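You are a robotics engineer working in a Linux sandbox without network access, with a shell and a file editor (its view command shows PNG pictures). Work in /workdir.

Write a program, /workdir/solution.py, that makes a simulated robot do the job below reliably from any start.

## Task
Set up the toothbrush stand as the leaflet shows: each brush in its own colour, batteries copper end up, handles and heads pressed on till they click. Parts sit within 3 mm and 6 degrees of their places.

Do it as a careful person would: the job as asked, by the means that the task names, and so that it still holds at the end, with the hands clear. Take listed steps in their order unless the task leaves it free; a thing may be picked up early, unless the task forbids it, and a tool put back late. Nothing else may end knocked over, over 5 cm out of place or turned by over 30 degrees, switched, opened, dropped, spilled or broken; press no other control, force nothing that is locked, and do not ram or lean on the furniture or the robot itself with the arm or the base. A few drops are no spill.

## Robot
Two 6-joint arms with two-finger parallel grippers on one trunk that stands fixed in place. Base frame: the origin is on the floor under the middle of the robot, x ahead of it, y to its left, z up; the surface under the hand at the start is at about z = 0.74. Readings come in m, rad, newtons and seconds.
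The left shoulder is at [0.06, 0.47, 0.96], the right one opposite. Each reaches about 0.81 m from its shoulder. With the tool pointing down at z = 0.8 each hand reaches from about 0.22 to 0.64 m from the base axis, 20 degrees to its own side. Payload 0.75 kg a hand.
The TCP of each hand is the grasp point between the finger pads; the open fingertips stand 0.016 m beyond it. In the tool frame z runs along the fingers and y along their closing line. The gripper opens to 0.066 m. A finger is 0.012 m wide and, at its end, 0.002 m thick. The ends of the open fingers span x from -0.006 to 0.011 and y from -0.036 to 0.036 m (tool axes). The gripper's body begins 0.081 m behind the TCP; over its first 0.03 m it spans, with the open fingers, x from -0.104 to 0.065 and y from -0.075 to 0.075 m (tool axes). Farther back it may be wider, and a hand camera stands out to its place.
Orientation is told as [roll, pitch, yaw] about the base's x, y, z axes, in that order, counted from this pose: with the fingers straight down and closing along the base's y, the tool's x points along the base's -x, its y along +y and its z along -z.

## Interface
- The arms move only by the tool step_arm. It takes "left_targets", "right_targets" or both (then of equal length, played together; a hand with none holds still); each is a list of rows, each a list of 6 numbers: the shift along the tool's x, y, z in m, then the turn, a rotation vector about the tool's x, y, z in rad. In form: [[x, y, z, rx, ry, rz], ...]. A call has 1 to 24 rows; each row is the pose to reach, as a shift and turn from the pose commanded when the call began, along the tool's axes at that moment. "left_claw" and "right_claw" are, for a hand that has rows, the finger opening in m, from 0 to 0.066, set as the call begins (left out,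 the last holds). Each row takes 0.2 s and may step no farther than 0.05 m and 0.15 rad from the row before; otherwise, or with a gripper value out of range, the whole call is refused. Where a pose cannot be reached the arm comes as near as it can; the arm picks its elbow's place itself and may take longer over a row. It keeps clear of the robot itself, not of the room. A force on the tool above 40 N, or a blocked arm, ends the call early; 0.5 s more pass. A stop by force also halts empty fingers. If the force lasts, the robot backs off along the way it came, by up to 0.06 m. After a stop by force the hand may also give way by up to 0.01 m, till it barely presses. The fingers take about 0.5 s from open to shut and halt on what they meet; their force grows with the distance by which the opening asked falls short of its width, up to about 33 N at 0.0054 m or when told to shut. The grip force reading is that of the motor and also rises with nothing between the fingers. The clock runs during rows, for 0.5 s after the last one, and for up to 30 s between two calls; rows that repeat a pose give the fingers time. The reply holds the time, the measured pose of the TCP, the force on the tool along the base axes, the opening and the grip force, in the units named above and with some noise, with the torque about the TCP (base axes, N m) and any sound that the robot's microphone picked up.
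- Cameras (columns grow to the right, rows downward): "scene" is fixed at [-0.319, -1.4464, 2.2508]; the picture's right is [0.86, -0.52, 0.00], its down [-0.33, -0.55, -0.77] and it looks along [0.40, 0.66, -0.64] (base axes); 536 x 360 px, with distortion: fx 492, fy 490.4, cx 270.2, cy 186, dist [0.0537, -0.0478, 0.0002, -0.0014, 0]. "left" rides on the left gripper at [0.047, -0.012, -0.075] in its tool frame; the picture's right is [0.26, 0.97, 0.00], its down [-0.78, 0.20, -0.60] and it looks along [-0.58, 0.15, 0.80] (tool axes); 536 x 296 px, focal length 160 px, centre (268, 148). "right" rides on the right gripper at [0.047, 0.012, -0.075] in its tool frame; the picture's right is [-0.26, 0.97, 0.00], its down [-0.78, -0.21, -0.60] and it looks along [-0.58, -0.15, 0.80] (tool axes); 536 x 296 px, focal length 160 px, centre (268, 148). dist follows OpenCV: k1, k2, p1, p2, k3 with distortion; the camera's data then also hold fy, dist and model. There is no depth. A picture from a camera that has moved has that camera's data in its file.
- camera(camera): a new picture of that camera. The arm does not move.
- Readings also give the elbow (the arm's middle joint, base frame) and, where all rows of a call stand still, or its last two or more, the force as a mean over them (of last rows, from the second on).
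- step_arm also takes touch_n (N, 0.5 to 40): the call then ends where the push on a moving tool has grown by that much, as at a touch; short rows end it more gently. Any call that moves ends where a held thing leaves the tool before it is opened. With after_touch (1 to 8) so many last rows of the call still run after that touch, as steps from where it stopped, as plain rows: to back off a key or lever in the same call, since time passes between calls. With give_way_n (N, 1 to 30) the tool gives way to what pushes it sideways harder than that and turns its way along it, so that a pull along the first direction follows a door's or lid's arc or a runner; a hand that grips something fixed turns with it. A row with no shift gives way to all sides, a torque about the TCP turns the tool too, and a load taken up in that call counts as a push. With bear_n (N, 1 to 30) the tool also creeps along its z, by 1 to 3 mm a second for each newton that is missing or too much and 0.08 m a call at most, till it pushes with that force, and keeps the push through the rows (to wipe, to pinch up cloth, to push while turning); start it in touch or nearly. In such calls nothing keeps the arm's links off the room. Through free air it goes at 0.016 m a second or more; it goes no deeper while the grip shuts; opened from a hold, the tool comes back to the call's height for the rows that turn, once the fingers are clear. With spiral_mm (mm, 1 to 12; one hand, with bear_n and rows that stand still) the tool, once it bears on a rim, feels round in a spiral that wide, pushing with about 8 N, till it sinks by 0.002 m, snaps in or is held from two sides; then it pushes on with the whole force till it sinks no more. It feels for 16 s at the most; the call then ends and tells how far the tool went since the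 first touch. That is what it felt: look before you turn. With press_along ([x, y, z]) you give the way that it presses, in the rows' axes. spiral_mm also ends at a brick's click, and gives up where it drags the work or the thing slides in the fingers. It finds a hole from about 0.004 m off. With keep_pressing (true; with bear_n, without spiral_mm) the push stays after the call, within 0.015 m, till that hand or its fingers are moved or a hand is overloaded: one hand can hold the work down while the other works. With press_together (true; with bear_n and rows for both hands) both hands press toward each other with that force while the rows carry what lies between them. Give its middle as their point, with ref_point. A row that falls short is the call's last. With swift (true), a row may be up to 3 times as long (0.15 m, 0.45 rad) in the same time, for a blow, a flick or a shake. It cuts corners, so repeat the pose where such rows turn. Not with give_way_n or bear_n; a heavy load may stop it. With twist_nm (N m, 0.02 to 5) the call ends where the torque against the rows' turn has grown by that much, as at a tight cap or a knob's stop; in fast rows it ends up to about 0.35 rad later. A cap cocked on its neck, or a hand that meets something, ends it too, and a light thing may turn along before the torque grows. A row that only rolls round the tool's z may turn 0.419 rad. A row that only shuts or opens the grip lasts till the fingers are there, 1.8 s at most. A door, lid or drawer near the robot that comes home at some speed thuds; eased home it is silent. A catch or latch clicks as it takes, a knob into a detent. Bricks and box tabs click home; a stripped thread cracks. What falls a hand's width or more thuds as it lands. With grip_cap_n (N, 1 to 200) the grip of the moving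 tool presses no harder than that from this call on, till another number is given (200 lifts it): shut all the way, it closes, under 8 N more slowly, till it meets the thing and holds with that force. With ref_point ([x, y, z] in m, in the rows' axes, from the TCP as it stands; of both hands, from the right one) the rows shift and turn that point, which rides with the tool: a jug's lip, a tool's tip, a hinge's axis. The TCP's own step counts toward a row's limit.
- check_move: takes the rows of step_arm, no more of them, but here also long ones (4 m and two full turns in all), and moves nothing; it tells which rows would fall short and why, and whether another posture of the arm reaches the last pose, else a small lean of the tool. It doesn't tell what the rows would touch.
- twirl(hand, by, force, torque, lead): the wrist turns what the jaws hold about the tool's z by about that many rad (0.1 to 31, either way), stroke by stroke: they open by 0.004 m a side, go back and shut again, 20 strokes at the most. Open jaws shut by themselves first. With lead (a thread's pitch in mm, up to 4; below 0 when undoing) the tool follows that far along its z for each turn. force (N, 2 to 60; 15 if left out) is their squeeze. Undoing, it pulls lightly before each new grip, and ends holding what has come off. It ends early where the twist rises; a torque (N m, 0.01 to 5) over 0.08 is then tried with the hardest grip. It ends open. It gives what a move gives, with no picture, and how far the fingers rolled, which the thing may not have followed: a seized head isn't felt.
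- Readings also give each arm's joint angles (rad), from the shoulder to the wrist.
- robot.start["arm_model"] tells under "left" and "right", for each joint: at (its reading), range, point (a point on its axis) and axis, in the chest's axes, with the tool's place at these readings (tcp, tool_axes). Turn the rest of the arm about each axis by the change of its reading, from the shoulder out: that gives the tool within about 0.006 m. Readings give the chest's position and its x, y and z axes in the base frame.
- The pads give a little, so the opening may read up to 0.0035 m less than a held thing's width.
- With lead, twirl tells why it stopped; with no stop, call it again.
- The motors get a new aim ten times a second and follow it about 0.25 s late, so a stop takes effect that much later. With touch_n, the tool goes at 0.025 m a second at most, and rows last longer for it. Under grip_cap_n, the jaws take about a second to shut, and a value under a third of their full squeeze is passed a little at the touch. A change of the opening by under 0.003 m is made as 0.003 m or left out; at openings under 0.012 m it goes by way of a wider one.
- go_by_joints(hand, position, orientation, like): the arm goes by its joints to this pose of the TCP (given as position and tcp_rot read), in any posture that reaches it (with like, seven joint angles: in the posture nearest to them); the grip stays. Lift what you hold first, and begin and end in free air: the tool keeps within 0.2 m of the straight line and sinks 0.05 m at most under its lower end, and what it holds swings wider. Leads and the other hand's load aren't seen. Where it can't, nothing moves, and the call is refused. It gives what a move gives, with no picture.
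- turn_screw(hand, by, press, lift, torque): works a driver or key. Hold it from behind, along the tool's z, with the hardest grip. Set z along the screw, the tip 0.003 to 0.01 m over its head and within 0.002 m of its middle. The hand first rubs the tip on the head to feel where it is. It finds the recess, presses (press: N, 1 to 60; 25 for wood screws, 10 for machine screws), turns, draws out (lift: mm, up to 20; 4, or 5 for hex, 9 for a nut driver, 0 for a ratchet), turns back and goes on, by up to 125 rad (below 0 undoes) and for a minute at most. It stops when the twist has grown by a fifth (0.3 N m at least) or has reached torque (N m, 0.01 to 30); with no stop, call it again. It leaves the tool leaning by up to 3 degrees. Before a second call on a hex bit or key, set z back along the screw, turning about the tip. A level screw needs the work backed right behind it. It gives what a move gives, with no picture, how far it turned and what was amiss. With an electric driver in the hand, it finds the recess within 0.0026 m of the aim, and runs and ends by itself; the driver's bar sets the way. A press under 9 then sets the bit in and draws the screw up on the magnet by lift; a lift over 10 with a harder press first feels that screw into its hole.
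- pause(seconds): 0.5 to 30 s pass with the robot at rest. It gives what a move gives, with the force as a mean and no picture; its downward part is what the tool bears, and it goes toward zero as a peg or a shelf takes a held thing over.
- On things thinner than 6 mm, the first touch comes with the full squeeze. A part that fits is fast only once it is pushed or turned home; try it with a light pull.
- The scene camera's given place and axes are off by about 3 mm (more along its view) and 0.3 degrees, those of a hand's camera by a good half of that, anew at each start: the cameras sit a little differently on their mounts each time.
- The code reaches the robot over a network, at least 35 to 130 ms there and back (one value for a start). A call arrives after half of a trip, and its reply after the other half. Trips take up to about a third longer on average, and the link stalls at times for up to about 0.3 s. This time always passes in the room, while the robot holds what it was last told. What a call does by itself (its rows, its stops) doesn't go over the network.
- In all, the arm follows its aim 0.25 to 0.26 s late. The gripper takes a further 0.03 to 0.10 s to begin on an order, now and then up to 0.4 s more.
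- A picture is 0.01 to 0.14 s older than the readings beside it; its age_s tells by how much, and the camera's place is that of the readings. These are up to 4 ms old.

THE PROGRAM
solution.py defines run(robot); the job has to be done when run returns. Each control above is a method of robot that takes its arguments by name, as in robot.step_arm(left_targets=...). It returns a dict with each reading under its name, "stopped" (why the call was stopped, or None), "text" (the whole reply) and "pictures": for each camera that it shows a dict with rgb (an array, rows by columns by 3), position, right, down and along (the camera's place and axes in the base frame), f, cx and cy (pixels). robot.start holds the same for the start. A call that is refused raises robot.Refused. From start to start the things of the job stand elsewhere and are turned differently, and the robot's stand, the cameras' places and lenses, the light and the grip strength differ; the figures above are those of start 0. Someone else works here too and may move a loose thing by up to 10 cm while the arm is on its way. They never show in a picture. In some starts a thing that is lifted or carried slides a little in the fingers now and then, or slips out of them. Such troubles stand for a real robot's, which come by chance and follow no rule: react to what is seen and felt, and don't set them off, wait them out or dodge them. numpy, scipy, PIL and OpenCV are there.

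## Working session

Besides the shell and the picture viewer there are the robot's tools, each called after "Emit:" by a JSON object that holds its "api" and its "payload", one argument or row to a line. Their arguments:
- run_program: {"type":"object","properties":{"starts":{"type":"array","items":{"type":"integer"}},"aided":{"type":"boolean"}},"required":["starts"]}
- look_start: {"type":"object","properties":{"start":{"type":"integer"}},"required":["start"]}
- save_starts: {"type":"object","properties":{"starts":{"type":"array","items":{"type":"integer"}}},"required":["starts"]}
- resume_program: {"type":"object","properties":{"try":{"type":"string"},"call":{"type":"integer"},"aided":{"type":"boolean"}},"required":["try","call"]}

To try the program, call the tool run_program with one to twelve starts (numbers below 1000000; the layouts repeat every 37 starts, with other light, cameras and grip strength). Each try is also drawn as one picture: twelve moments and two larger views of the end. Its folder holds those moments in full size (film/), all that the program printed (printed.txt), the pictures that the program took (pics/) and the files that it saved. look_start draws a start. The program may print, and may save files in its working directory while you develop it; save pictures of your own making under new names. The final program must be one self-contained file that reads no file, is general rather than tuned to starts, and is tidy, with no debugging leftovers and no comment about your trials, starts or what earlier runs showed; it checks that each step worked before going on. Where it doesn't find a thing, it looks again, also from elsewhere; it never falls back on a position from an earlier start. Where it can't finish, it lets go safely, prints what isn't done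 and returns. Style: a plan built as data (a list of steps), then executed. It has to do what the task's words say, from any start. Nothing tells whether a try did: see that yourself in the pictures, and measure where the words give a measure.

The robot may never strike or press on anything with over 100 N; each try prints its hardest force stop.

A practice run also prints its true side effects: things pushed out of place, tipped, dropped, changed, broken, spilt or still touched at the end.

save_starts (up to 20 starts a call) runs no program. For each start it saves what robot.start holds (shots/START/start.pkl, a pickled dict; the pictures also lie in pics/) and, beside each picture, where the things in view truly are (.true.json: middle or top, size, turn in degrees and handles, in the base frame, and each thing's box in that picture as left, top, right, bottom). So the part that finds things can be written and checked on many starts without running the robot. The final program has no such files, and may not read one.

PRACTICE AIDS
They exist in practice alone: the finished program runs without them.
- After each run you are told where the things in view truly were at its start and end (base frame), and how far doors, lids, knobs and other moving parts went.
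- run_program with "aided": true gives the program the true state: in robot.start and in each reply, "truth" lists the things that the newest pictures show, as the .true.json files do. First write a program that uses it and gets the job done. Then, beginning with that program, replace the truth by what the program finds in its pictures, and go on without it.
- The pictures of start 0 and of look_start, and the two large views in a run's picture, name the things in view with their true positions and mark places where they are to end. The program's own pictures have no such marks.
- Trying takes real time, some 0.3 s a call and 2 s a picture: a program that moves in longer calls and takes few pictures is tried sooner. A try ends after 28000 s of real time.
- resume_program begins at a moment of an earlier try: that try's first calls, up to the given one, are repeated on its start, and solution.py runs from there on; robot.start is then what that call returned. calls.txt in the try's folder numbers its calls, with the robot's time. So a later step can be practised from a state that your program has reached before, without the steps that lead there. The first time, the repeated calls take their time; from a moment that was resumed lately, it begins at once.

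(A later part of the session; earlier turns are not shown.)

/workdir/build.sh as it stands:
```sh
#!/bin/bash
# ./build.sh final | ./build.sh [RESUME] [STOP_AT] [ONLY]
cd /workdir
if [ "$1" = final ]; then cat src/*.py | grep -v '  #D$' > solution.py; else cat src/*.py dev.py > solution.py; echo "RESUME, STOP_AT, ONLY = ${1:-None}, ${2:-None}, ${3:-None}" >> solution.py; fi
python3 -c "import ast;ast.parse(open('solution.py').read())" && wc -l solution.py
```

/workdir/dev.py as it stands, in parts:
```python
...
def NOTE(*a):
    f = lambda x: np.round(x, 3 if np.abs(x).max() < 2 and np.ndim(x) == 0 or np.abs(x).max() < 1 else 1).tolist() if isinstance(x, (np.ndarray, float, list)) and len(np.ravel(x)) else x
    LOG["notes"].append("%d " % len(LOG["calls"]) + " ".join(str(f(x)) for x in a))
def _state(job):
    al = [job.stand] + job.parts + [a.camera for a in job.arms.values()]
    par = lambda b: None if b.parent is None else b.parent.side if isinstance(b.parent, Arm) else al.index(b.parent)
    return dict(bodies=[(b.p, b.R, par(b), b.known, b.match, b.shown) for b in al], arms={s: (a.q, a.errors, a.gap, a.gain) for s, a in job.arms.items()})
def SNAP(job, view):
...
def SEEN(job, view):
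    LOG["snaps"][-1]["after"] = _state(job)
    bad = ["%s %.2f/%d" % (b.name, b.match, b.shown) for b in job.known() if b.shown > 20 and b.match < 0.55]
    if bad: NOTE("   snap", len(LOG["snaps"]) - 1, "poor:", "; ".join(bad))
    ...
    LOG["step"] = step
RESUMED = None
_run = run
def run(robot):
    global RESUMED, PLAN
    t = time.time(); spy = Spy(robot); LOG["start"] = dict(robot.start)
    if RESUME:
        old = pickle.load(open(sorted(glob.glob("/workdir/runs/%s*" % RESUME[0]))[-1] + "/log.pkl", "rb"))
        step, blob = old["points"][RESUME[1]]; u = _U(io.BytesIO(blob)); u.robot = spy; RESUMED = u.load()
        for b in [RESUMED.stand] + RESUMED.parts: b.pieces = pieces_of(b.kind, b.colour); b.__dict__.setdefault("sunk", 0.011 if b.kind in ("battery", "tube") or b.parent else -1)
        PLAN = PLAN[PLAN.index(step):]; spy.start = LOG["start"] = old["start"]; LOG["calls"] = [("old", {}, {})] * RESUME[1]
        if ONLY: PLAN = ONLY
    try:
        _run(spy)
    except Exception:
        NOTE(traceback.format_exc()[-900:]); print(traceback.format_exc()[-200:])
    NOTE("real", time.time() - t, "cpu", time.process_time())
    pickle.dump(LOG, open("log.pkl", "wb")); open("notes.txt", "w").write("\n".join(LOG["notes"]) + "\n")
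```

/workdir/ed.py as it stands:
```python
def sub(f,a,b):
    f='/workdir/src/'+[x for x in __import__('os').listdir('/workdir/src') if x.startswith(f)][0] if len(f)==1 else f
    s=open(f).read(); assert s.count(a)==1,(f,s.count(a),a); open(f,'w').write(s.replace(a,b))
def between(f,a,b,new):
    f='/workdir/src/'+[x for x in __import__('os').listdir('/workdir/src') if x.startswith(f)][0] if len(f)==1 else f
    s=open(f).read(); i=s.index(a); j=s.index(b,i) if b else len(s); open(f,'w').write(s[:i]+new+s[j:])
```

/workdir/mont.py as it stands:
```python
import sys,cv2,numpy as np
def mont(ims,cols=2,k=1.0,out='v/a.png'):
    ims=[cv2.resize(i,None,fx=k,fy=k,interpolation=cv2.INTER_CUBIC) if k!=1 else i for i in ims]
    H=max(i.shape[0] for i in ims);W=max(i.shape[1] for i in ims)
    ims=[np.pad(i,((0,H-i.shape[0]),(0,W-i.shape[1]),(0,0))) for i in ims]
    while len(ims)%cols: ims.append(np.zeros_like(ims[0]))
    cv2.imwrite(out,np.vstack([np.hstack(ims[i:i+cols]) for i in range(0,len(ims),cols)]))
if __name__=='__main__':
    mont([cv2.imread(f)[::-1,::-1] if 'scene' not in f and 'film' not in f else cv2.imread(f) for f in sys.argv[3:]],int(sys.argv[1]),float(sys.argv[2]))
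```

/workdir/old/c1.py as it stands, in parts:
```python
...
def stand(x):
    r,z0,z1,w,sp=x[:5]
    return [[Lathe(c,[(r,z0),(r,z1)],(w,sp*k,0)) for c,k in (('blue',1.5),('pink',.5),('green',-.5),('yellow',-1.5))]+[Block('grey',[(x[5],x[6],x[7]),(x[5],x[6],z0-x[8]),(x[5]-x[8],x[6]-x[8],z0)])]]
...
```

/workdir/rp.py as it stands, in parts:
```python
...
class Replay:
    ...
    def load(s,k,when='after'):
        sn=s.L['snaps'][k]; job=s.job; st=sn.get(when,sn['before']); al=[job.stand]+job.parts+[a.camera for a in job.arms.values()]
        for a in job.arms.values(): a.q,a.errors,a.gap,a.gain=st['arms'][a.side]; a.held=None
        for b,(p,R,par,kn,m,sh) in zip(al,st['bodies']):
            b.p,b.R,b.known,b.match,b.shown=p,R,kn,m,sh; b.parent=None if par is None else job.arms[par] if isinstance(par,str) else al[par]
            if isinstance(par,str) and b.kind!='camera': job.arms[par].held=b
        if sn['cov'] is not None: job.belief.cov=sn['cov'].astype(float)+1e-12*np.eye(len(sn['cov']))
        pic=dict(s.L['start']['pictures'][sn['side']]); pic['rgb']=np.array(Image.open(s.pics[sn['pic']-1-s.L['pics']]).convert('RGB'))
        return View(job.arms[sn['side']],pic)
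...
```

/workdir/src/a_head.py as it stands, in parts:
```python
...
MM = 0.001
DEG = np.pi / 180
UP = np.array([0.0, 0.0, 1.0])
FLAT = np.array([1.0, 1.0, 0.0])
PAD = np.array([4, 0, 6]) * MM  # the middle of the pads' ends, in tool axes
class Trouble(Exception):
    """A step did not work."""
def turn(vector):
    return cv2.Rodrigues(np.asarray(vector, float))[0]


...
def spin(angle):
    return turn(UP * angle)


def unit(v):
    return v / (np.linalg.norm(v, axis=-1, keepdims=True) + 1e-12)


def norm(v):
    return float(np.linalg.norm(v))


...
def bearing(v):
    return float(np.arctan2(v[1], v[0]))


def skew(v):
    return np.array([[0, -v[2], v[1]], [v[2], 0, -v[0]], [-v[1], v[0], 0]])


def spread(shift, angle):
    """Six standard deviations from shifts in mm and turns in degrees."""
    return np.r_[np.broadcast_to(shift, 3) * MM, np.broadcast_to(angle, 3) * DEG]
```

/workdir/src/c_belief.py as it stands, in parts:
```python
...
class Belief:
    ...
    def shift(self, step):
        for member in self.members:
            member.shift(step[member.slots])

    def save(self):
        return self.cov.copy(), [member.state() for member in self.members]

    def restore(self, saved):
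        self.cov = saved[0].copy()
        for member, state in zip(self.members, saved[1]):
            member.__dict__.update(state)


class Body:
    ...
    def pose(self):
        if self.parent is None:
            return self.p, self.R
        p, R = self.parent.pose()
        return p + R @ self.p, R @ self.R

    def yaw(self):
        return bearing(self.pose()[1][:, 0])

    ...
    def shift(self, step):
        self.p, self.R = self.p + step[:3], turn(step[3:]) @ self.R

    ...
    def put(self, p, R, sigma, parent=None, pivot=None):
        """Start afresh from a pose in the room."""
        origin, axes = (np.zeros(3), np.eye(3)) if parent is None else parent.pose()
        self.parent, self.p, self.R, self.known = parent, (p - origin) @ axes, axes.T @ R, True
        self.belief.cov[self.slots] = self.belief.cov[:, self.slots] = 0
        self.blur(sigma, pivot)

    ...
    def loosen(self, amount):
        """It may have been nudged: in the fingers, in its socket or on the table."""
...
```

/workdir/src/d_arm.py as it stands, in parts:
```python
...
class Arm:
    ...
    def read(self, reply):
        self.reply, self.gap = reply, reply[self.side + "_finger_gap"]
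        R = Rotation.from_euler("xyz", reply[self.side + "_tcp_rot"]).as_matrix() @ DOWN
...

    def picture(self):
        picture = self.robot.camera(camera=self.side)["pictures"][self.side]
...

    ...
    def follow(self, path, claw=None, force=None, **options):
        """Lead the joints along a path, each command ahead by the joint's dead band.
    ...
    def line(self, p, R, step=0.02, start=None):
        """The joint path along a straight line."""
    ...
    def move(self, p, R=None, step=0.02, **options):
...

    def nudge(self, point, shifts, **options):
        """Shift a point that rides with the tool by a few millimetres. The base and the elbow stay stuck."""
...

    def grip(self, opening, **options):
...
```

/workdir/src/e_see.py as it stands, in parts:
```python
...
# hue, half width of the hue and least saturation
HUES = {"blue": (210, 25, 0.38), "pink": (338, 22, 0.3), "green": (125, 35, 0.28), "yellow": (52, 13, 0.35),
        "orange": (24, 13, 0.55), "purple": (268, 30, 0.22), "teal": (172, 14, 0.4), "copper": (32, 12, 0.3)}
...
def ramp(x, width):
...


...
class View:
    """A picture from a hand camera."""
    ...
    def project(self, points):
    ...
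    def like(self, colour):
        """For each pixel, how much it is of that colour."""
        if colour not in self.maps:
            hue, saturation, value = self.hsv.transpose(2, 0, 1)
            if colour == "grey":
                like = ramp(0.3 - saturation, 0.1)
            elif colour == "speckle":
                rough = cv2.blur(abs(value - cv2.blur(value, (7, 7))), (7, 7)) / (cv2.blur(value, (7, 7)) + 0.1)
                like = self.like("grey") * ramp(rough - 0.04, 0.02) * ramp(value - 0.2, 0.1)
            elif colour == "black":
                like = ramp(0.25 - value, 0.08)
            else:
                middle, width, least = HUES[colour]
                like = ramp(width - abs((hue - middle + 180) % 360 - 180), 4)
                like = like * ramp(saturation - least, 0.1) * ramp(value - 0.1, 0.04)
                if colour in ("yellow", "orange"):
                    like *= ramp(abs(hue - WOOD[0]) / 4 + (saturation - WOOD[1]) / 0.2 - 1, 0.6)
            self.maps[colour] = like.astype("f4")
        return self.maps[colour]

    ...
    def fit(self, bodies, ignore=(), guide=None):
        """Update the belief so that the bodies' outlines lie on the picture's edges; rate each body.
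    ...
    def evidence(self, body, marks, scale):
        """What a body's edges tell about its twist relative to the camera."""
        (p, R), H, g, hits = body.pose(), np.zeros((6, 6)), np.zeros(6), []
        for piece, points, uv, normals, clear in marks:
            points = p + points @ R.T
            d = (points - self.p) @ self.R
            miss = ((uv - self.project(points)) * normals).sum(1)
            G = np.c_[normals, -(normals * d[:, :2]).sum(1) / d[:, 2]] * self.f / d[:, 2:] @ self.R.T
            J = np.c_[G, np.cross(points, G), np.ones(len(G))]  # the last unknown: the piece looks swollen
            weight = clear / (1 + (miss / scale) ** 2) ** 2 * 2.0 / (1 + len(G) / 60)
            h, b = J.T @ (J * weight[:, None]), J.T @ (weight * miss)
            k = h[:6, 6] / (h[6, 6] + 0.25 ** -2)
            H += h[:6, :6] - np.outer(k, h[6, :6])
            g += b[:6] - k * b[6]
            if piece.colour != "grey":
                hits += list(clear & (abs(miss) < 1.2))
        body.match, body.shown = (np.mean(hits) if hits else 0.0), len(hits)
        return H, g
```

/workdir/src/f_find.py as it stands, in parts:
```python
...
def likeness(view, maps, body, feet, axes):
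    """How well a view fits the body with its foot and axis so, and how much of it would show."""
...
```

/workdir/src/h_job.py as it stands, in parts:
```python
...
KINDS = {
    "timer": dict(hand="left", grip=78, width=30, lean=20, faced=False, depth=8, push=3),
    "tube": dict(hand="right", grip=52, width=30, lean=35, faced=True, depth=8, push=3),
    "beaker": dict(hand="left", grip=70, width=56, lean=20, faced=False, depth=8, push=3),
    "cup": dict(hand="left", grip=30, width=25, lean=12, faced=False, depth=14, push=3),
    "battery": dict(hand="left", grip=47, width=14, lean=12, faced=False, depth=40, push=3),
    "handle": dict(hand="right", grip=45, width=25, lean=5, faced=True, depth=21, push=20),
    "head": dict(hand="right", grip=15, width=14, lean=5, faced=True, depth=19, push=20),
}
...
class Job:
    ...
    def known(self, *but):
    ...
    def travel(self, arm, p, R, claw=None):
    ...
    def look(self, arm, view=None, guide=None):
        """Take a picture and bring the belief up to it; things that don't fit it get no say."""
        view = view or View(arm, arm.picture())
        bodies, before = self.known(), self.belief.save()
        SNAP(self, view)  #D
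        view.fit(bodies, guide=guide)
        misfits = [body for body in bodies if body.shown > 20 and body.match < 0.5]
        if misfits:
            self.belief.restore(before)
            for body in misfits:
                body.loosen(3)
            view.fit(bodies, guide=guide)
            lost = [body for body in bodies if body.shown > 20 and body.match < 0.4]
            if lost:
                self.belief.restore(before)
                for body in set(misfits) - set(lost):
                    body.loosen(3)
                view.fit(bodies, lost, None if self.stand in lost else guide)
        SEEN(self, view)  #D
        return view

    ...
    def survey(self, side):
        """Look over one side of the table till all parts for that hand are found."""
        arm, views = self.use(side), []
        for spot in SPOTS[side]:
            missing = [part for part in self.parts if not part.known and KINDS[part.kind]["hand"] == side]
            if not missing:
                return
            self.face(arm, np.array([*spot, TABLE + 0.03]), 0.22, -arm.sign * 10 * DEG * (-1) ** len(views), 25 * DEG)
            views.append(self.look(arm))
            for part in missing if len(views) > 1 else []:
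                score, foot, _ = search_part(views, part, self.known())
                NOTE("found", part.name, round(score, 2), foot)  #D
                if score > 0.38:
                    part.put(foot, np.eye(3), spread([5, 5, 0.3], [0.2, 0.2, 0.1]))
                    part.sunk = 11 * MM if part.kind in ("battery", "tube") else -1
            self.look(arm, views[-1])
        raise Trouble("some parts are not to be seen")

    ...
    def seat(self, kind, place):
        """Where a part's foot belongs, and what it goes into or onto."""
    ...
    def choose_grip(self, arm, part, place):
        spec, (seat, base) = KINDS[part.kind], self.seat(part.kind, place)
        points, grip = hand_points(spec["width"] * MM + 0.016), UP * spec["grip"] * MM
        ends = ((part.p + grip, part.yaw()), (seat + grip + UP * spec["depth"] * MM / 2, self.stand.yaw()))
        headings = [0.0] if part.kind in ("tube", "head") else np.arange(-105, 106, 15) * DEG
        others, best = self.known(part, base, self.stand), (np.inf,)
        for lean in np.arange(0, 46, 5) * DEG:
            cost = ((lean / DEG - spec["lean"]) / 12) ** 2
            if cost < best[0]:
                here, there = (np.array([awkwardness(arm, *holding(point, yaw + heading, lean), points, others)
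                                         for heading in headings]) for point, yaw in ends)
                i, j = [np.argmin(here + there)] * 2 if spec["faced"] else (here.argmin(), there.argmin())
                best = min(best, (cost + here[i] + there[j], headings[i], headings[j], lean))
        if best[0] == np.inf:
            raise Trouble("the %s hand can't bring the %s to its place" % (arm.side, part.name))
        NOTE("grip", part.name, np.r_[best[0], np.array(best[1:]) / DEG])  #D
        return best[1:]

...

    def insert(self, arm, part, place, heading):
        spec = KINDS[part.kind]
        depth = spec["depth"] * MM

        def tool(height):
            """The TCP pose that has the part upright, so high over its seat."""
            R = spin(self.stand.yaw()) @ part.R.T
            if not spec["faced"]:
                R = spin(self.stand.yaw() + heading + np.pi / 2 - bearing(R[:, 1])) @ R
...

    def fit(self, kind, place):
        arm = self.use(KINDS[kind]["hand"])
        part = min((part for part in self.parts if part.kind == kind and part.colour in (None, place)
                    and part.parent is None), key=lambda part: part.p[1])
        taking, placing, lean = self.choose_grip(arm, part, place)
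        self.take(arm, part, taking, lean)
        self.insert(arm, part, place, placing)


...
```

Emit:
{"api": "resume_program", "payload": {
  "try": "013_start0",
  "call": 111,
  "aided": true
}}

```text
start 0: the program ran to its end; ended at 478 s after 199 calls; force stops 0; side effects: none; picture: runs/014_start0/film.png
truly, at the start (base frame, m): toothbrush stand middle [0.559, 0.062, 0.755], turned -107.0 degrees; sand timer middle [0.728, 0.313, 0.79], turned -92.0 degrees; mint toothpaste tube middle [0.64, -0.28, 0.81], turned -90.0 degrees; rinsing beaker middle [0.732, 0.428, 0.788], turned -92.0 degrees; battery cup middle [0.619, 0.346, 0.769], turned -92.0 degrees; battery cup middle [0.624, 0.474, 0.769], turned -92.0 degrees; battery cup middle [0.616, 0.282, 0.769], turned -92.0 degrees; toothbrush battery middle [0.529, 0.349, 0.773], turned -92.0 degrees; battery cup middle [0.621, 0.41, 0.769], turned -92.0 degrees; toothbrush battery middle [0.526, 0.285, 0.773], turned -92.0 degrees; brush handle middle [0.535, -0.248, 0.8], turned -90.0 degrees; brush head middle [0.428, -0.376, 0.785], turned -90.0 degrees; brush handle middle [0.535, -0.376, 0.8], turned -90.0 degrees; brush head middle [0.428, -0.312, 0.785], turned -90.0 degrees; brush handle middle [0.535, -0.184, 0.8], turned -90.0 degrees; brush head middle [0.428, -0.248, 0.785], turned -90.0 degrees
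truly, at the end (base frame, m): toothbrush stand middle [0.318, 0.043, 0.755], turned -81.0 degrees; sand timer middle [0.335, 0.137, 0.798], turned -68.0 degrees; mint toothpaste tube middle [0.348, 0.054, 0.818], turned -81.0 degrees; rinsing beaker middle [0.361, -0.038, 0.796], turned -113.0 degrees; battery cup middle [0.265, 0.133, 0.777], turned -67.0 degrees; battery cup middle [0.275, 0.07, 0.777], turned -129.0 degrees; battery cup middle [0.285, 0.006, 0.777], turned -81.0 degrees; toothbrush battery middle [0.285, 0.006, 0.785], turned -145.0 degrees; battery cup middle [0.295, -0.059, 0.777], turned -113.0 degrees; toothbrush battery middle [0.295, -0.059, 0.785], turned -82.0 degrees; brush handle middle [0.535, -0.248, 0.8], turned -90.0 degrees; brush head middle [0.428, -0.376, 0.785], turned -90.0 degrees; brush handle middle [0.535, -0.376, 0.8], turned -90.0 degrees; brush head middle [0.428, -0.312, 0.785], turned -90.0 degrees; brush handle middle [0.535, -0.184, 0.8], turned -90.0 degrees; brush head middle [0.428, -0.248, 0.785], turned -90.0 degrees
)  #D
    ~~~~~~~~~~^^^^^^^^^^^^^^^^^^^^^
  File "solution.py", line 1243, in CHECKPOINT
    if step == STOP_AT: raise KeyError("stop")
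                        ^^^^^^^^^^^^^^^^^^^^^^
KeyError: 'stop'
```

```bash
cd /workdir && cat > n.sh <<'E'
#!/bin/bash
# n.sh RUN from to [grep -v pattern]
d=$(ls -d /workdir/runs/${1/./}* | tail -1); awk -v a=${2:-0} -v b=${3:-99999} '($1>=a && $1<=b) || $1 !~ /^[0-9]+$/' $d/notes.txt | cut -c1-150 | grep -Ev "${4:-zzzz}"
E
chmod +x n.sh; ./n.sh . 0 9999 "approach"
```

```text
111 == fit tube None
112 grip tube [8.5, 0.0, 0.0, 20.0]
119 gap 0.03 22.5
121    snap 2 poor: tube 0.50/158
121 held [22.1, -0.5, 55.1] 0.5
124    snap 3 poor: tube 0.18/127; yellow head 0.54/28
124 held [22.2, -0.6, 55.2] 0.181
127    snap 4 poor: timer 0.42/84; tube 0.12/137
127 hover [2.0, -1.2, 12.0] 0.124
128 down [1.9, 0.9, 5.5] [0.0, 0.0, 0.0]
130    snap 5 poor: timer 0.41/87; tube 0.26/145
130 hover [2.5, 1.6, 11.5] 0.255
131 down [1.8, -0.3, 2.2] [-0.0, 0.0, 0.0]
132    snap 6 poor: tube 0.32/96
132   seen [2.0, -0.4, 2.3] 0.323
134 push 2 [1.3, -0.7, -0.3] [-6.0, -10.5, 6.4] None
136    snap 7 poor: tube 0.36/91
136   seen [1.3, -0.6, -0.2] 0.363
139    snap 8 poor: tube 0.35/99
139 placed tube [32.0, 5.0, 17.0] 0.354
139 == fit cup yellow
141 grip yellow cup [0.6, 0.0, -30.0, 15.0]
147 gap 0.024 33.4
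149    snap 11 poor: yellow cup 0.54/100
149 held [12.0, 0.0, 37.3] 0.54
152    snap 12 poor: yellow cup 0.53/74
152 held [11.9, -0.1, 37.8] 0.527
155 hover [0.4, 1.6, 16.4] 0.909
156 down [1.0, -1.5, 9.5] [0.0, 0.0, 0.0]
157   seen [1.1, -1.1, 9.6] 0.882
159 push 2 [0.68, -0.221, -0.016] [0.4, 3.0, -2.7] None
161   seen [1.2, -0.5, 1.0] 1.0
164 placed yellow cup [-39.1, -97.1, 16.4] 0.569
164 == fit cup green
164 grip green cup [0.4, -15.0, -15.0, 15.0]
172 gap 0.023 33.3
174 held [10.5, -0.0, 34.9] 0.688
177 held [9.7, -0.3, 35.0] 0.651
180 hover [0.3, -0.1, 18.1] 0.735
181 down [1.3, -0.0, 8.5] [0.0, 0.0, 0.0]
182   seen [1.2, 0.0, 8.7] 1.0
184 push 2 [1.6, 0.6, -1.9] [-1.4, 5.3, 6.7] None
186   seen [2.0, 0.4, -1.4] 1.0
189    snap 25 poor: yellow cup 0.52/44
189 placed green cup [-39.4, -32.3, 16.4] 0.745
189 == fit cup pink
189 grip pink cup [0.1, 0.0, -45.0, 10.0]
195 gap 0.024 32.6
197 held [8.2, 0.2, 37.2] 0.74
200    snap 29 poor: timer 0.51/39; pink cup 0.52/65
200 held [7.6, 0.1, 37.8] 0.523
203 hover [-0.0, 0.9, 17.4] 0.842
204 down [1.2, -1.6, 9.5] [0.0, 0.0, 0.0]
205   seen [1.5, -1.9, 9.3] 1.0
207 push 2 [1.2, -0.5, -2.0] [0.4, 0.2, 8.5] None
209   seen [1.2, -0.6, -1.6] 0.9
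212    snap 33 poor: timer 0.51/47
212 placed pink cup [-39.5, 32.9, 16.3] 0.636
212 == fit cup blue
212 grip blue cup [0.4, -15.0, 0.0, 15.0]
221 gap 0.023 32.6
223 held [10.1, 0.0, 34.5] 0.826
226 held [3.7, 0.6, 34.7] 0.788
229 hover [-0.1, 1.8, 18.2] 0.938
230 down [1.5, -0.0, 11.1] [0.0, 0.0, 0.0]
232 hover [2.9, -1.9, 20.0] 0.731
233 down [1.9, 0.1, 10.8] [-0.0, 0.0, 0.0]
235 hover [3.2, -0.8, 19.9] 0.893
236 down [2.4, -2.6, 12.4] [0.061, -0.697, 0.0]
238 hover [3.2, -3.8, 19.8] 0.621
239 down [3.4, -0.1, 10.8] [0.602, 0.786, 0.0]
241 hover [4.2, -0.6, 18.2] 0.862
242 down [0.6, -1.1, 11.3] [-1.2, -0.2, 0.0]
244 hover [1.8, -1.3, 19.7] 0.917
245 down [2.1, -0.9, 11.4] [1.2, -0.8, 0.0]
247 hover [2.8, -1.9, 19.5] 0.815
248 down [1.5, 1.0, 10.0] [-0.4, 1.5, 0.0]
250 hover [3.1, -0.9, 19.8] 0.929
251 down [0.2, -0.2, 10.8] [-0.8, -1.5, 0.0]
253 hover [1.5, -0.6, 18.9] 1.0
254 down [3.0, 2.3, 7.9] [1.7, 0.6, 0.0]
255    snap 48 poor: pink cup 0.52/61
255   seen [3.3, 2.0, 8.4] 1.0
257 push 2 [4.8, 2.9, 2.0] [0.2, 0.2, 18.7] None
259    snap 49 poor: timer 0.51/37
259   seen [5.0, 2.4, 2.4] 1.0
262    snap 50 poor: blue cup 0.16/61
262 placed blue cup [-38.0, 97.5, 17.0] 0.164
262 == fit battery yellow
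262 grip battery [0.4, -45.0, -45.0, 15.0]
264    snap 51 poor: battery 0.52/88
267 gap 0.012 33.7
269 held [14.6, 0.0, 53.1] 0.822
272 held [15.9, -0.2, 52.8] 0.78
275    snap 55 poor: beaker 0.54/39; yellow cup 0.36/33; battery 0.51/91
275 hover [-0.9, -0.3, 43.4] 0.505
276 down [-0.2, -1.2, 33.8] [0.0, 0.0, 0.0]
277    snap 56 poor: yellow cup 0.38/32
277   seen [0.1, -1.0, 33.8] 0.0
280    snap 57 poor: tube 0.36/33; yellow cup 0.32/44
280   seen [0.7, -1.2, 7.6] 0.0
283    snap 58 poor: yellow cup 0.38/37; battery 0.30/33
283 placed battery [-38.4, -97.5, 20.0] 0.303
283 == fit battery green
283 grip battery [0.0, -15.0, -75.0, 10.0]
286    snap 59 poor: battery 0.36/64
288    snap 60 poor: battery 0.39/72
290    snap 61 poor: battery 0.38/72
291 gap 0.013 32.8
293    snap 62 poor: battery 0.38/65
293 held [9.0, 0.1, 51.9] 0.861
296 held [9.1, -0.1, 52.1] 0.725
299 hover [0.7, -1.4, 45.0] 0.722
300 down [-0.1, 0.3, 37.9] [0.0, 0.0, 0.0]
302 hover [-2.3, 3.0, 46.3] 0.843
303 down [-1.9, 3.3, 28.9] [-0.0, 0.0, 0.0]
304    snap 66 poor: tube 0.48/62
304   seen [-2.1, 3.7, 29.0] 0.0
307    snap 67 poor: tube 0.16/38
307   seen [-2.0, 3.5, 7.4] 0.0
310 placed battery [-38.1, -32.4, 19.3] 0.576
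310 == fit battery pink
310 Traceback (most recent call last):
  File "solution.py", line 1257, in run
    _run(spy)
    ~~~~^^^^^
  File "solution.py", line 1190, in run
    CHECKPOINT(job, name, *details)  #D
    ~~~~~~~~~~^^^^^^^^^^^^^^^^^^^^^
  File "solution.py", line 1243, in CHECKPOINT
    if step == STOP_AT: raise KeyError("stop")
                        ^^^^^^^^^^^^^^^^^^^^^^
KeyError: 'stop'

310 real 258.9 cpu 12.2
```

```bash
cd /workdir && python3 rp.py . z c124 c127 c223 c226 c232 c262
```

```text
(no output)
```

View /workdir/v/a.png

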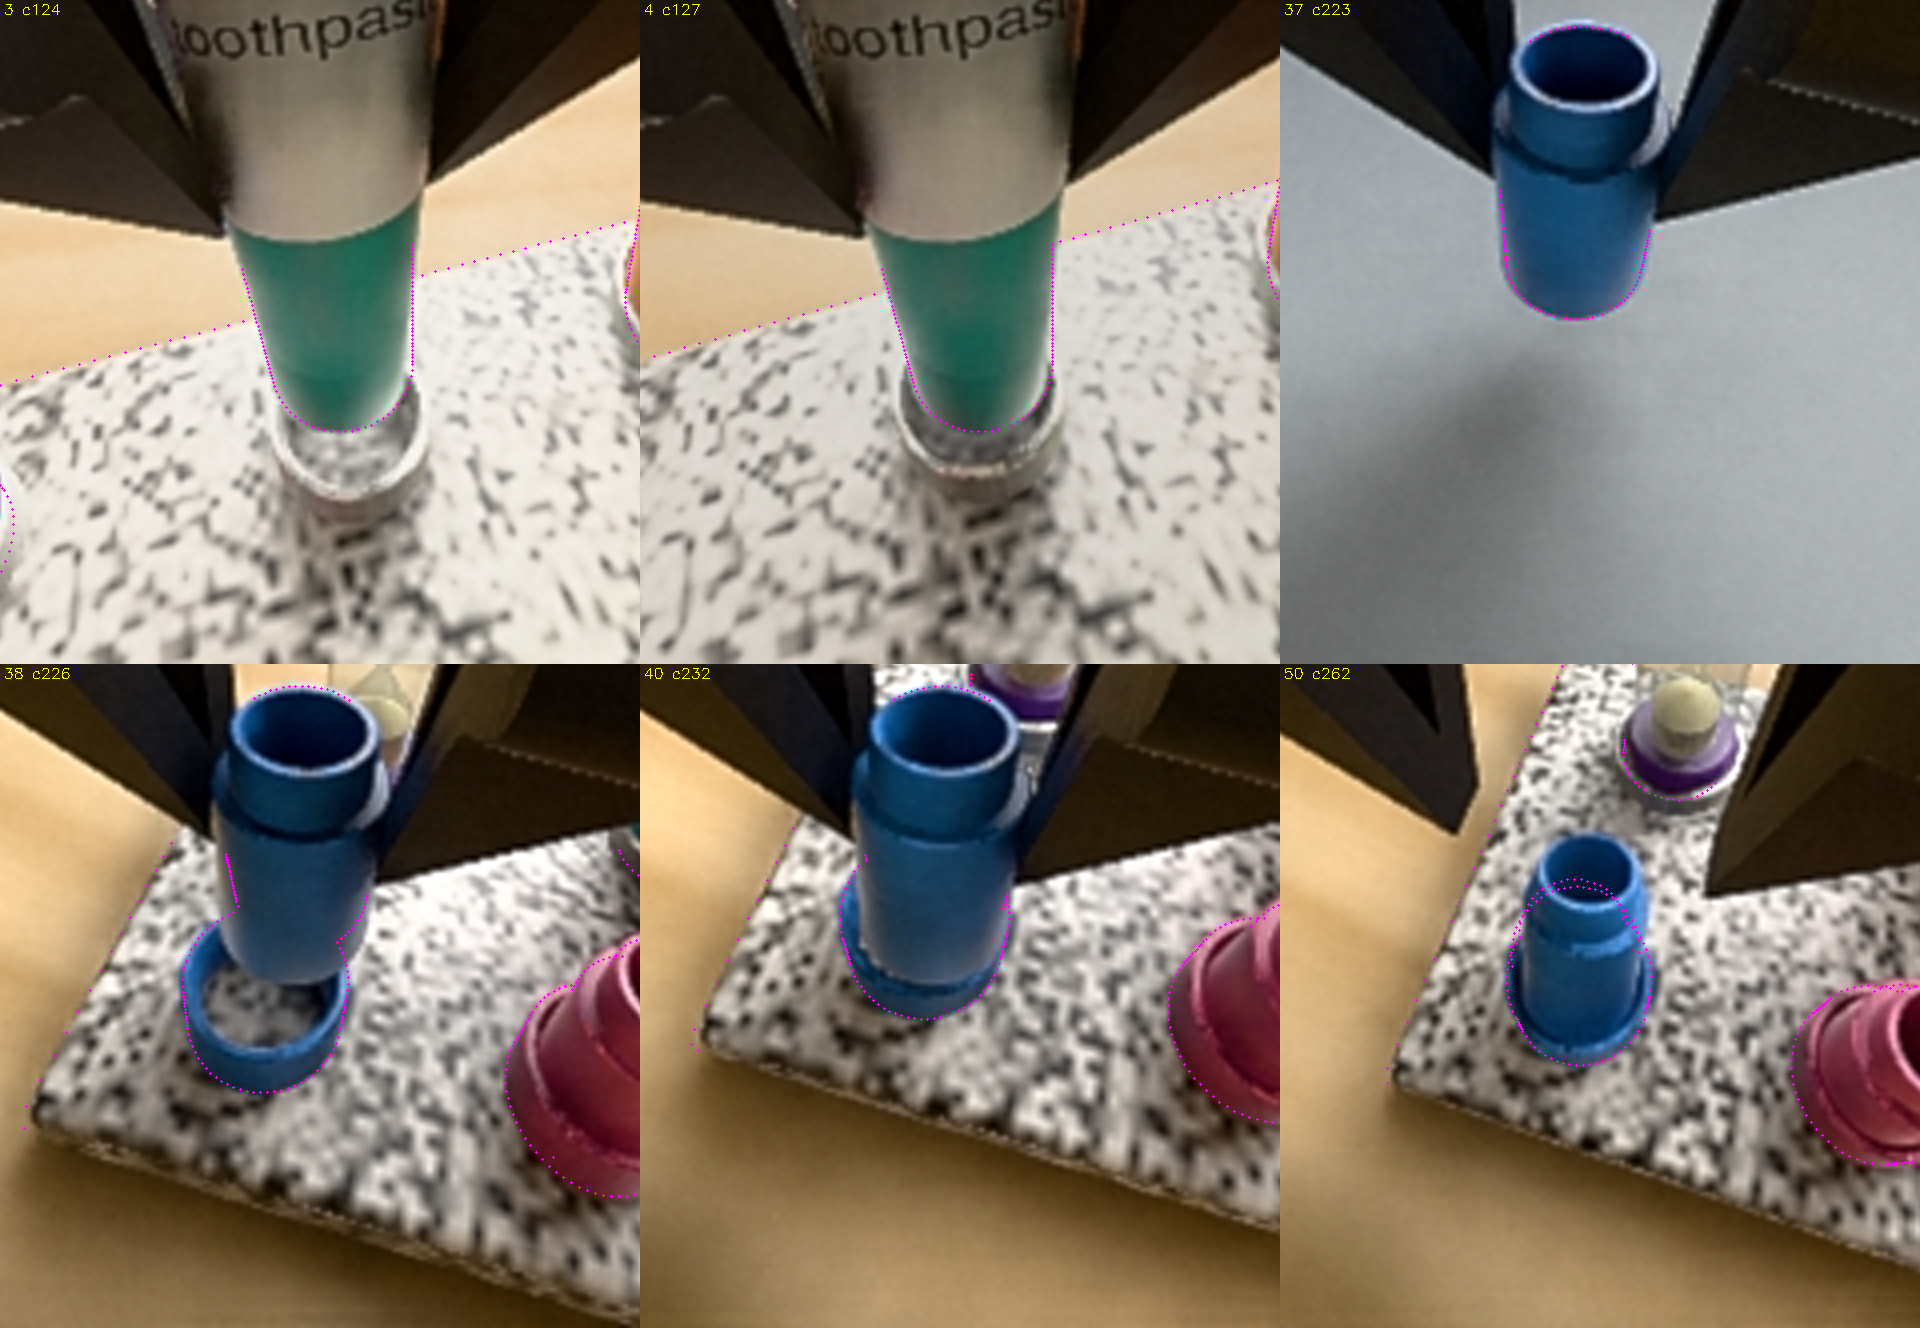

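```bash
cd /workdir && python3 - <<'E'
from ed import *
between('e','HUES = {','WOOD =','''HUES = {"blue": (210, 25, 0.35), "pink": (338, 22, 0.24), "green": (125, 32, 0.22), "yellow": (52, 13, 0.35),
        "orange": (24, 13, 0.55), "purple": (268, 30, 0.2), "teal": (168, 20, 0.22), "copper": (32, 12, 0.3)}
''')
sub('e','''like = like * ramp(saturation - least, 0.1) * ramp(value - 0.1, 0.04)''','''like = like * ramp(saturation - least, 0.1) * ramp(saturation * value - 0.06, 0.03)''')
between('e','''            J = np.c_[G, np.cross(points, G), np.ones''','''        body.match, body.shown = (np.mean''','''            # Two more unknowns: the piece looks swollen, and its glossy flanks fade into the background.
            pixel = d[:, 2].mean() / self.f
            flank = (1 - (unit(self.project(points + R[:, 2] * MM) - self.project(points)) * normals).sum(1) ** 2) ** 4
            J = np.c_[G, np.cross(points, G), np.ones(len(G)), flank]
            weight = clear / (1 + (miss / scale) ** 2) ** 2 * 2.0 / (1 + len(G) / 60)
            h, b = J.T @ (J * weight[:, None]), J.T @ (weight * miss)
            k = h[:6, 6:] @ np.linalg.inv(h[6:, 6:] + np.diag([0.25 ** -2, (0.5 * MM / pixel) ** -2]))
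            H += h[:6, :6] - k @ h[6:, :6]
            g += b[:6] - k @ b[6:]
            hits += list(clear & (abs(miss) < 1.2 + 0.6 * MM / pixel))
''')
sub('c','''    def save(self):''','''    def observe(self, H, miss, sigma):
        gain = self.cov @ H.T @ np.linalg.inv(H @ self.cov @ H.T + np.diag(np.square(sigma)))
        self.shift(gain @ miss)
        self.cov = self.cov - gain @ H @ self.cov

    def save(self):''')
E
cat > m1.py <<'E'
"refit every snapshot from its 'before' state and list match by kind"
from rp import *
import collections
for run in sys.argv[1:]:
    R=Replay(run); M=collections.defaultdict(list)
    for k,sn in enumerate(R.L['snaps']):
        v=R.load(k,'before'); bs=R.job.known()
        for b in bs: b.sunk=sn['before'].get('sunk',{}).get(([R.job.stand]+R.job.parts).index(b),.011 if b.kind in('battery','tube') and b.parent is None else .012 if b.parent is R.job.stand else -1)
        v.fit(bs)
        for b in bs:
            if b.shown>20: M[b.kind,'tray' if b.parent is None else 'set' if b.parent is R.job.stand else 'held'].append((round(b.match,2),sn['call']))
    for k in sorted(M): x=sorted(M[k]); print(k,len(x),'median',x[len(x)//2][0],'worst',' '.join('%.2f@%d'%t for t in x[:5]))
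E
python3 m1.py 014
```

```text
('battery', 'held') 11 median 0.76 worst 0.20@280 0.38@307 0.53@275 0.71@299 0.72@304
('battery', 'set') 2 median 0.64 worst 0.53@310 0.64@283
('battery', 'tray') 25 median 0.81 worst 0.36@288 0.37@293 0.38@290 0.39@286 0.62@264
('beaker', 'set') 19 median 0.78 worst 0.54@275 0.62@130 0.63@136 0.65@124 0.65@132
('cup', 'held') 23 median 0.86 worst 0.51@152 0.54@149 0.65@177 0.65@226 0.70@200
('cup', 'set') 52 median 0.9 worst 0.23@262 0.34@280 0.38@275 0.49@277 0.59@283
('cup', 'tray') 28 median 0.91 worst 0.76@143 0.81@143 0.83@146 0.84@171 0.85@146
('handle', 'tray') 11 median 0.88 worst 0.71@124 0.74@310 0.82@139 0.88@139 0.88@139
('head', 'tray') 12 median 0.97 worst 0.54@124 0.71@310 0.76@310 0.83@139 0.87@310
('stand', 'tray') 45 median 0.86 worst 0.58@139 0.71@130 0.73@127 0.73@132 0.73@283
('timer', 'set') 13 median 0.68 worst 0.51@200 0.54@259 0.57@212 0.62@132 0.65@136
('tube', 'held') 6 median 0.8 worst 0.64@136 0.67@132 0.77@127 0.80@124 0.84@130
('tube', 'set') 20 median 0.96 worst 0.69@307 0.77@139 0.88@304 0.89@299 0.89@302
('tube', 'tray') 2 median 0.98 worst 0.90@118 0.98@115
```

```bash
cd /workdir && python3 rp.py . z c149 c275 c277 c288 c293 c299
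```

```text
(no output)
```

View /workdir/v/a.png

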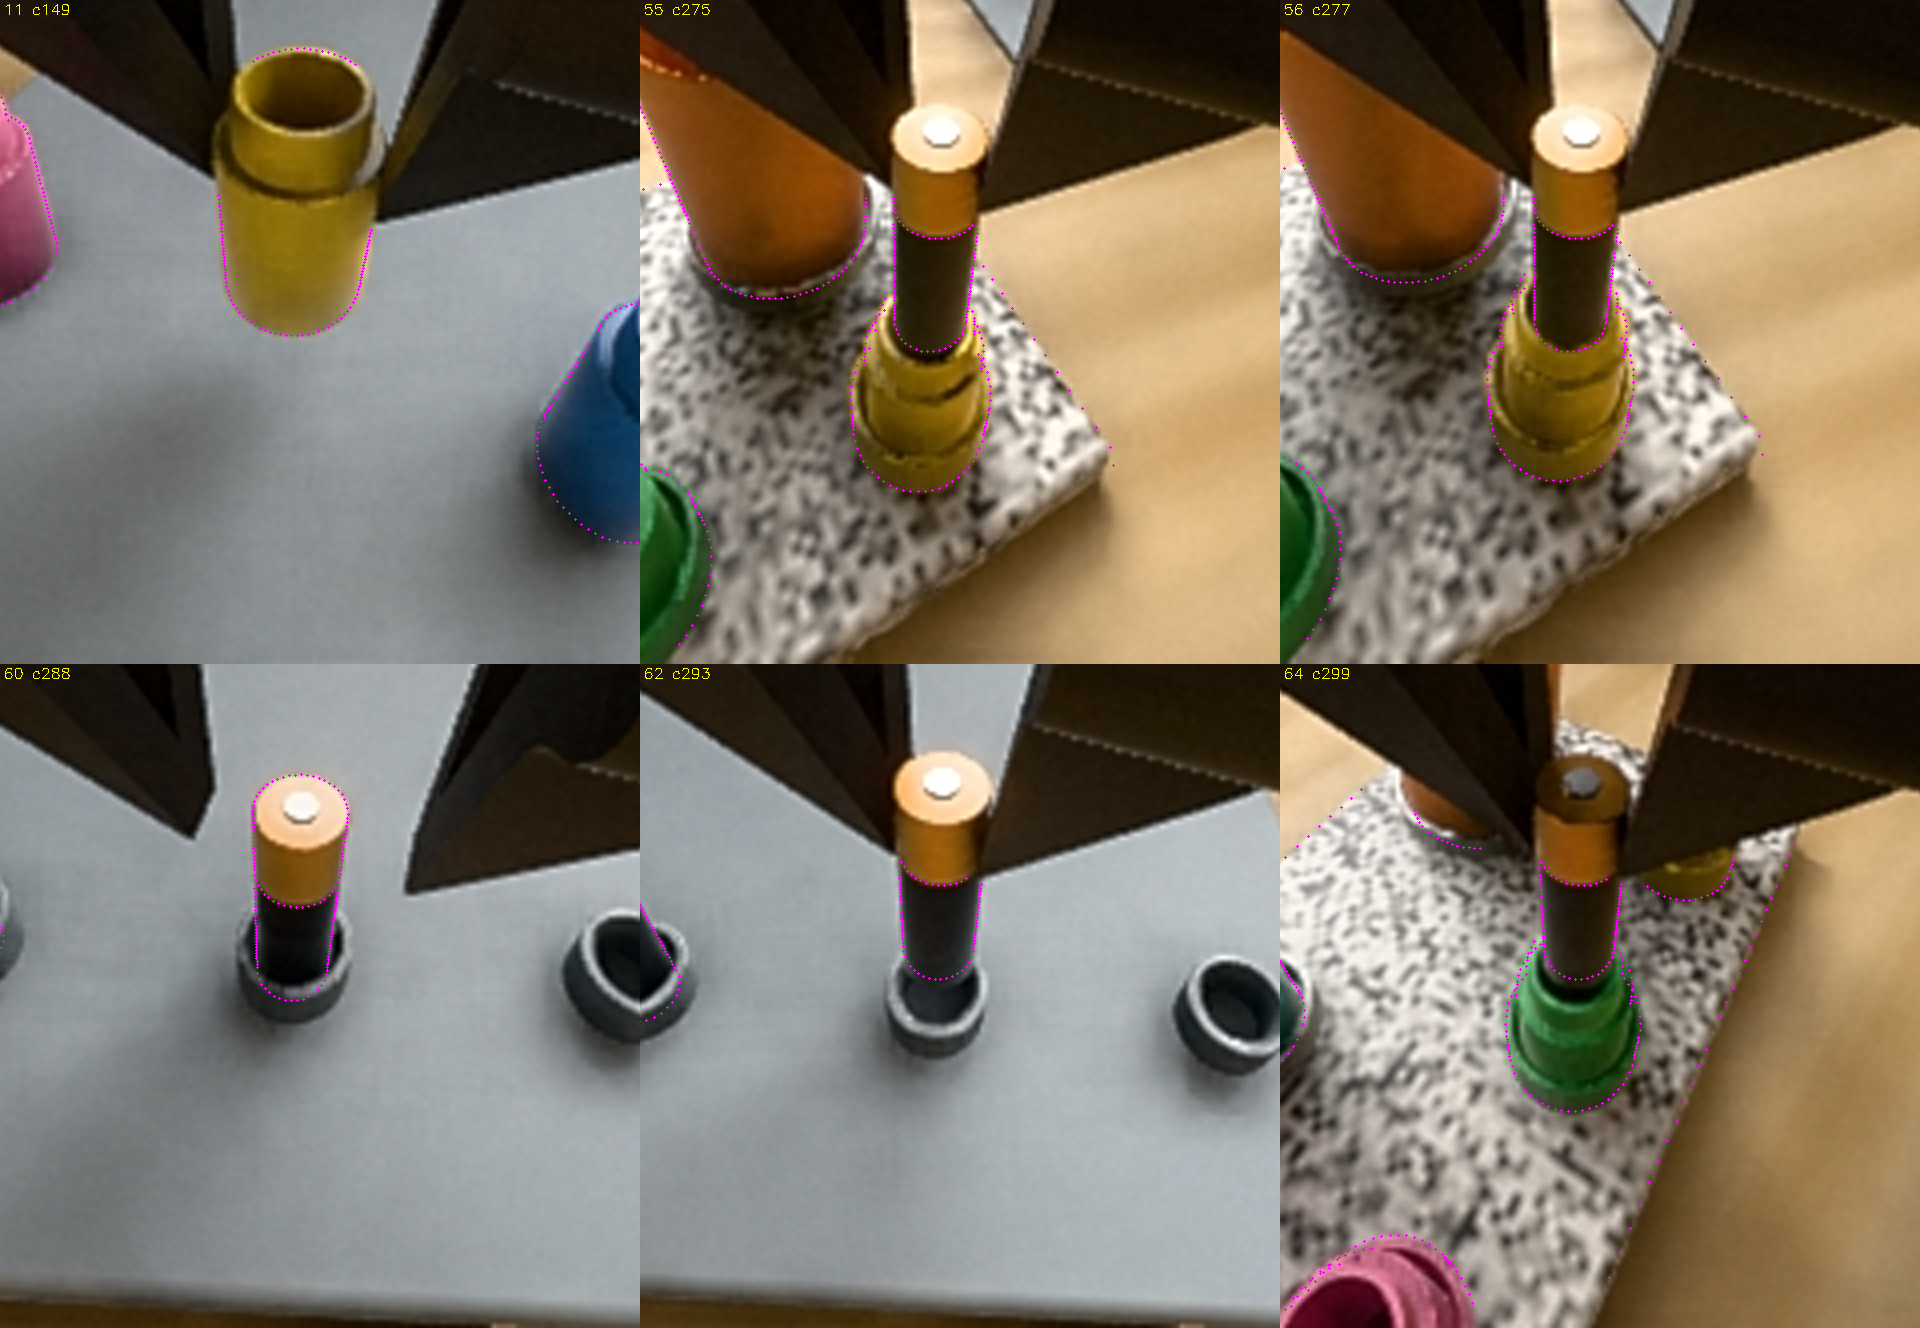

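```bash
cd /workdir && python3 - <<'E'
from ed import *
between('h','        misfits = [body for body in bodies if body.shown > 20','        SEEN(','''        misfits = [body for body in bodies if body.shown > 20 and body.match < 0.45]
        if misfits:
            self.belief.restore(before)
            view.fit(bodies, misfits, None if self.stand in misfits else guide)
''')
sub('h','11 * MM if part.kind in ("battery", "tube")','14 * MM if part.kind in ("battery", "tube")')
between('h','    def insert(self','    def fit(self','''    def check_hold(self, arm):
        """Measure how the part sits in the fingers now."""
        part, view = arm.held, View(arm, arm.picture())
        score, foot, axes = search_held(view, part)
        moved = norm(foot - part.pose()[0])
        if moved > 4 * MM:
            part.put(foot, axes, spread([1, 0.1, 1], [0.3, 2, 0.3]), arm, PAD)
        part.loosen(1)
        self.look(arm, view)
        NOTE("held", part.p * 1e3, np.arctan2(-part.R[0, 2], -part.R[2, 2]) / DEG, part.match, "search", score, moved * 1e3)  #D

    def touched(self, part, base, place, height):
        """The part is known to rest so high over its seat."""
        twist, foot = part.twist() - base.twist(), part.pose()[0]
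        miss = height - (foot - self.seat(part.kind, place)[0])[2]
        self.belief.observe((twist[:3] - skew(foot) @ twist[3:])[2:], [miss], [1 * MM])

    def insert(self, arm, part, place, heading):
        spec, base = KINDS[part.kind], self.seat(part.kind, place)[1]
        rims = np.array(spec["rims"]) * MM

        def tool(height, ahead=0.0):
            """The TCP pose that has the part upright, so high over its seat."""
            R = spin(self.stand.yaw()) @ part.R.T
            if not spec["faced"]:
                R = spin(self.stand.yaw() + heading + np.pi / 2 - bearing(R[:, 1])) @ R
            return self.seat(part.kind, place)[0] + UP * height + np.cross(R[:, 1], UP) * ahead - R @ part.p, R

        def miss():
            return part.pose()[0] - self.seat(part.kind, place)[0]

        def descend(height, aside=0, **options):
            """Centre the part, with a small offset, then lower it to a height over its seat."""
            shift, drop = aside - miss() * FLAT, height - miss()[2]
            shifts = shift + np.outer(np.linspace(0, drop, int(abs(drop) / (1.5 * MM)) + 2), UP)
            return arm.nudge(part.pose()[0], np.vstack([shifts[:1], shifts]), **options)

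        for attempt in range(15):
            if attempt % 3 == 0:
                self.travel(arm, *tool(rims[0] + 0.035, 0.01))
                self.check_hold(arm)
                arm.move(*tool(rims[0] + 0.016), 0.01)
                arm.move(*tool(rims[0] + 0.008), 0.003)
                descend(rims[0] + 0.004)
                rim = rims[0]
            self.look(arm)
            NOTE("hover", miss() * 1e3, part.match)  #D
            aside = spin(2.4 * attempt)[:, 0] * 0.7 * MM * max(0, attempt - 2) ** 0.5
            for rim in rims[rims <= rim]:
                descend(max(rim - 0.009, 0) if rim == rims[-1] else rim - 0.006, aside, force=np.zeros(3))
                NOTE("down", miss() * 1e3, aside * 1e3)  #D
                if miss()[2] > rim - 3.5 * MM:
                    break
            else:
                break
            part.loosen(0.5)
            self.stand.loosen(0.5)
            self.touched(part, base, place, rim - 0.5 * MM)
            self.look(arm)  #D
            NOTE("  seen", miss() * 1e3, part.match)  #D
            arm.nudge(part.pose()[0], [UP * (rim + 0.004 - miss()[2])] * 2)
        else:
            raise Trouble("the %s does not go in" % part.name)
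        part.sunk = rims[0] + 3 * MM if spec["push"] < 5 else -1
        self.stand.loosen(0.5)
        self.look(arm)  #D
        NOTE("  seen", miss() * 1e3, part.match)  #D
        low = 7 * MM if part.kind == "battery" else 0
        p, R = arm.pose()
        p = p + UP * (low - miss()[2])
        arm.move(p, R, 0.004, force=np.zeros(3))
        for push in () if low else (2,) if spec["push"] < 5 else (3, 8, 14, 20, 26):
            told = arm.follow(arm.line(p, R, 0.004) * 3, force=-UP * push)
            NOTE("push", push, miss() * 1e3, arm.reply[arm.side + "_contact_force"], arm.reply["stopped"])  #D
            if "click" in told:
                break
        arm.grip(0)
        part.loosen(1)
        self.look(arm)  #D
        NOTE("  seen", miss() * 1e3, part.match)  #D
        arm.grip(arm.gap + 0.016)
        arm.held = None
        part.put(self.seat(part.kind, place)[0], spin(part.yaw()), spread([0.7, 0.7, 1], [0.5, 0.5, 2]), self.stand)
        self.seated[part.kind, place] = part
        arm.move(arm.pose()[0] + UP * (part.height - spec["grip"] * MM + 0.03), step=0.012)
        self.look(arm)
        NOTE("placed", part.name, part.p * 1e3, part.match)  #D

''')
s=open('src/h_job.py').read()
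s=s.replace('depth=8','rims=[8]').replace('depth=14','rims=[14]').replace('depth=40','rims=[40]').replace('depth=21','rims=[20, 10]').replace('depth=19','rims=[18.5]').replace('spec["depth"] * MM / 2','spec["rims"][0] * MM / 2')
s=s.replace('''        self.look(arm)
        NOTE("held", part.p * 1e3, part.match)  #D

    def check_hold''','''        self.check_hold(arm)

    def check_hold''')
open('src/h_job.py','w').write(s)
open('src/f_find.py','a').write('''

def search_held(view, part):
    """The held part's likeliest pose after a slide or a swing between the pads, as (score, foot, axes)."""
    (foot, axes), (p, R) = part.pose(), view.arm.pose()
    pivot, maps = p + R @ PAD, {piece.colour: view.like(piece.colour) for piece in part.pieces if piece.colour != "plain"}
    along, across = (x.reshape(-1, 1) * MM for x in np.meshgrid(np.arange(-21, 13, 3), np.arange(-6, 7, 2)))
    best = (-1, None, None)
    for swing in np.arange(-45, 46, 3) * DEG:
        T = turn(R[:, 1] * swing)
        axis = T @ axes[:, 2]
        feet = pivot + T @ (foot - pivot) + along * axis + across * np.cross(axis, R[:, 1])
        scores, shown = likeness(view, maps, part, feet, np.tile(axis, (len(feet), 1)))
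        scores = scores / np.maximum(shown, 0.5) - 0.2 * abs(swing) - 8 * np.hypot(along, across)[:, 0]
        if scores.max() > best[0]:
            best = (scores.max(), feet[scores.argmax()], T @ axes)
    return best
''')
s=open('dev.py').read()
s=s.replace('return dict(bodies=','return dict(sunk={i: b.sunk for i, b in enumerate(al)}, bodies=').replace('raise KeyError("stop")','raise Stop()').replace('RESUMED = None','RESUMED = None\nclass Stop(Exception): pass').replace('    except Exception:\n','    except Stop:\n        pass\n    except Exception:\n').replace('b.match < 0.55]','b.match < 0.45]')
open('dev.py','w').write(s)
sub('rp.py',"        if sn['cov'] is not None","        for i,x in st.get('sunk',{}).items(): al[i].sunk=x\n        if sn['cov'] is not None")
E
./build.sh "('014',310)" "('fit','handle','green')"; wc -l runs/014*/calls.txt; tail -1 runs/014*/calls.txt
```

```text
1302 solution.py
310 runs/014_start0/calls.txt
310 477.6 s camera
```

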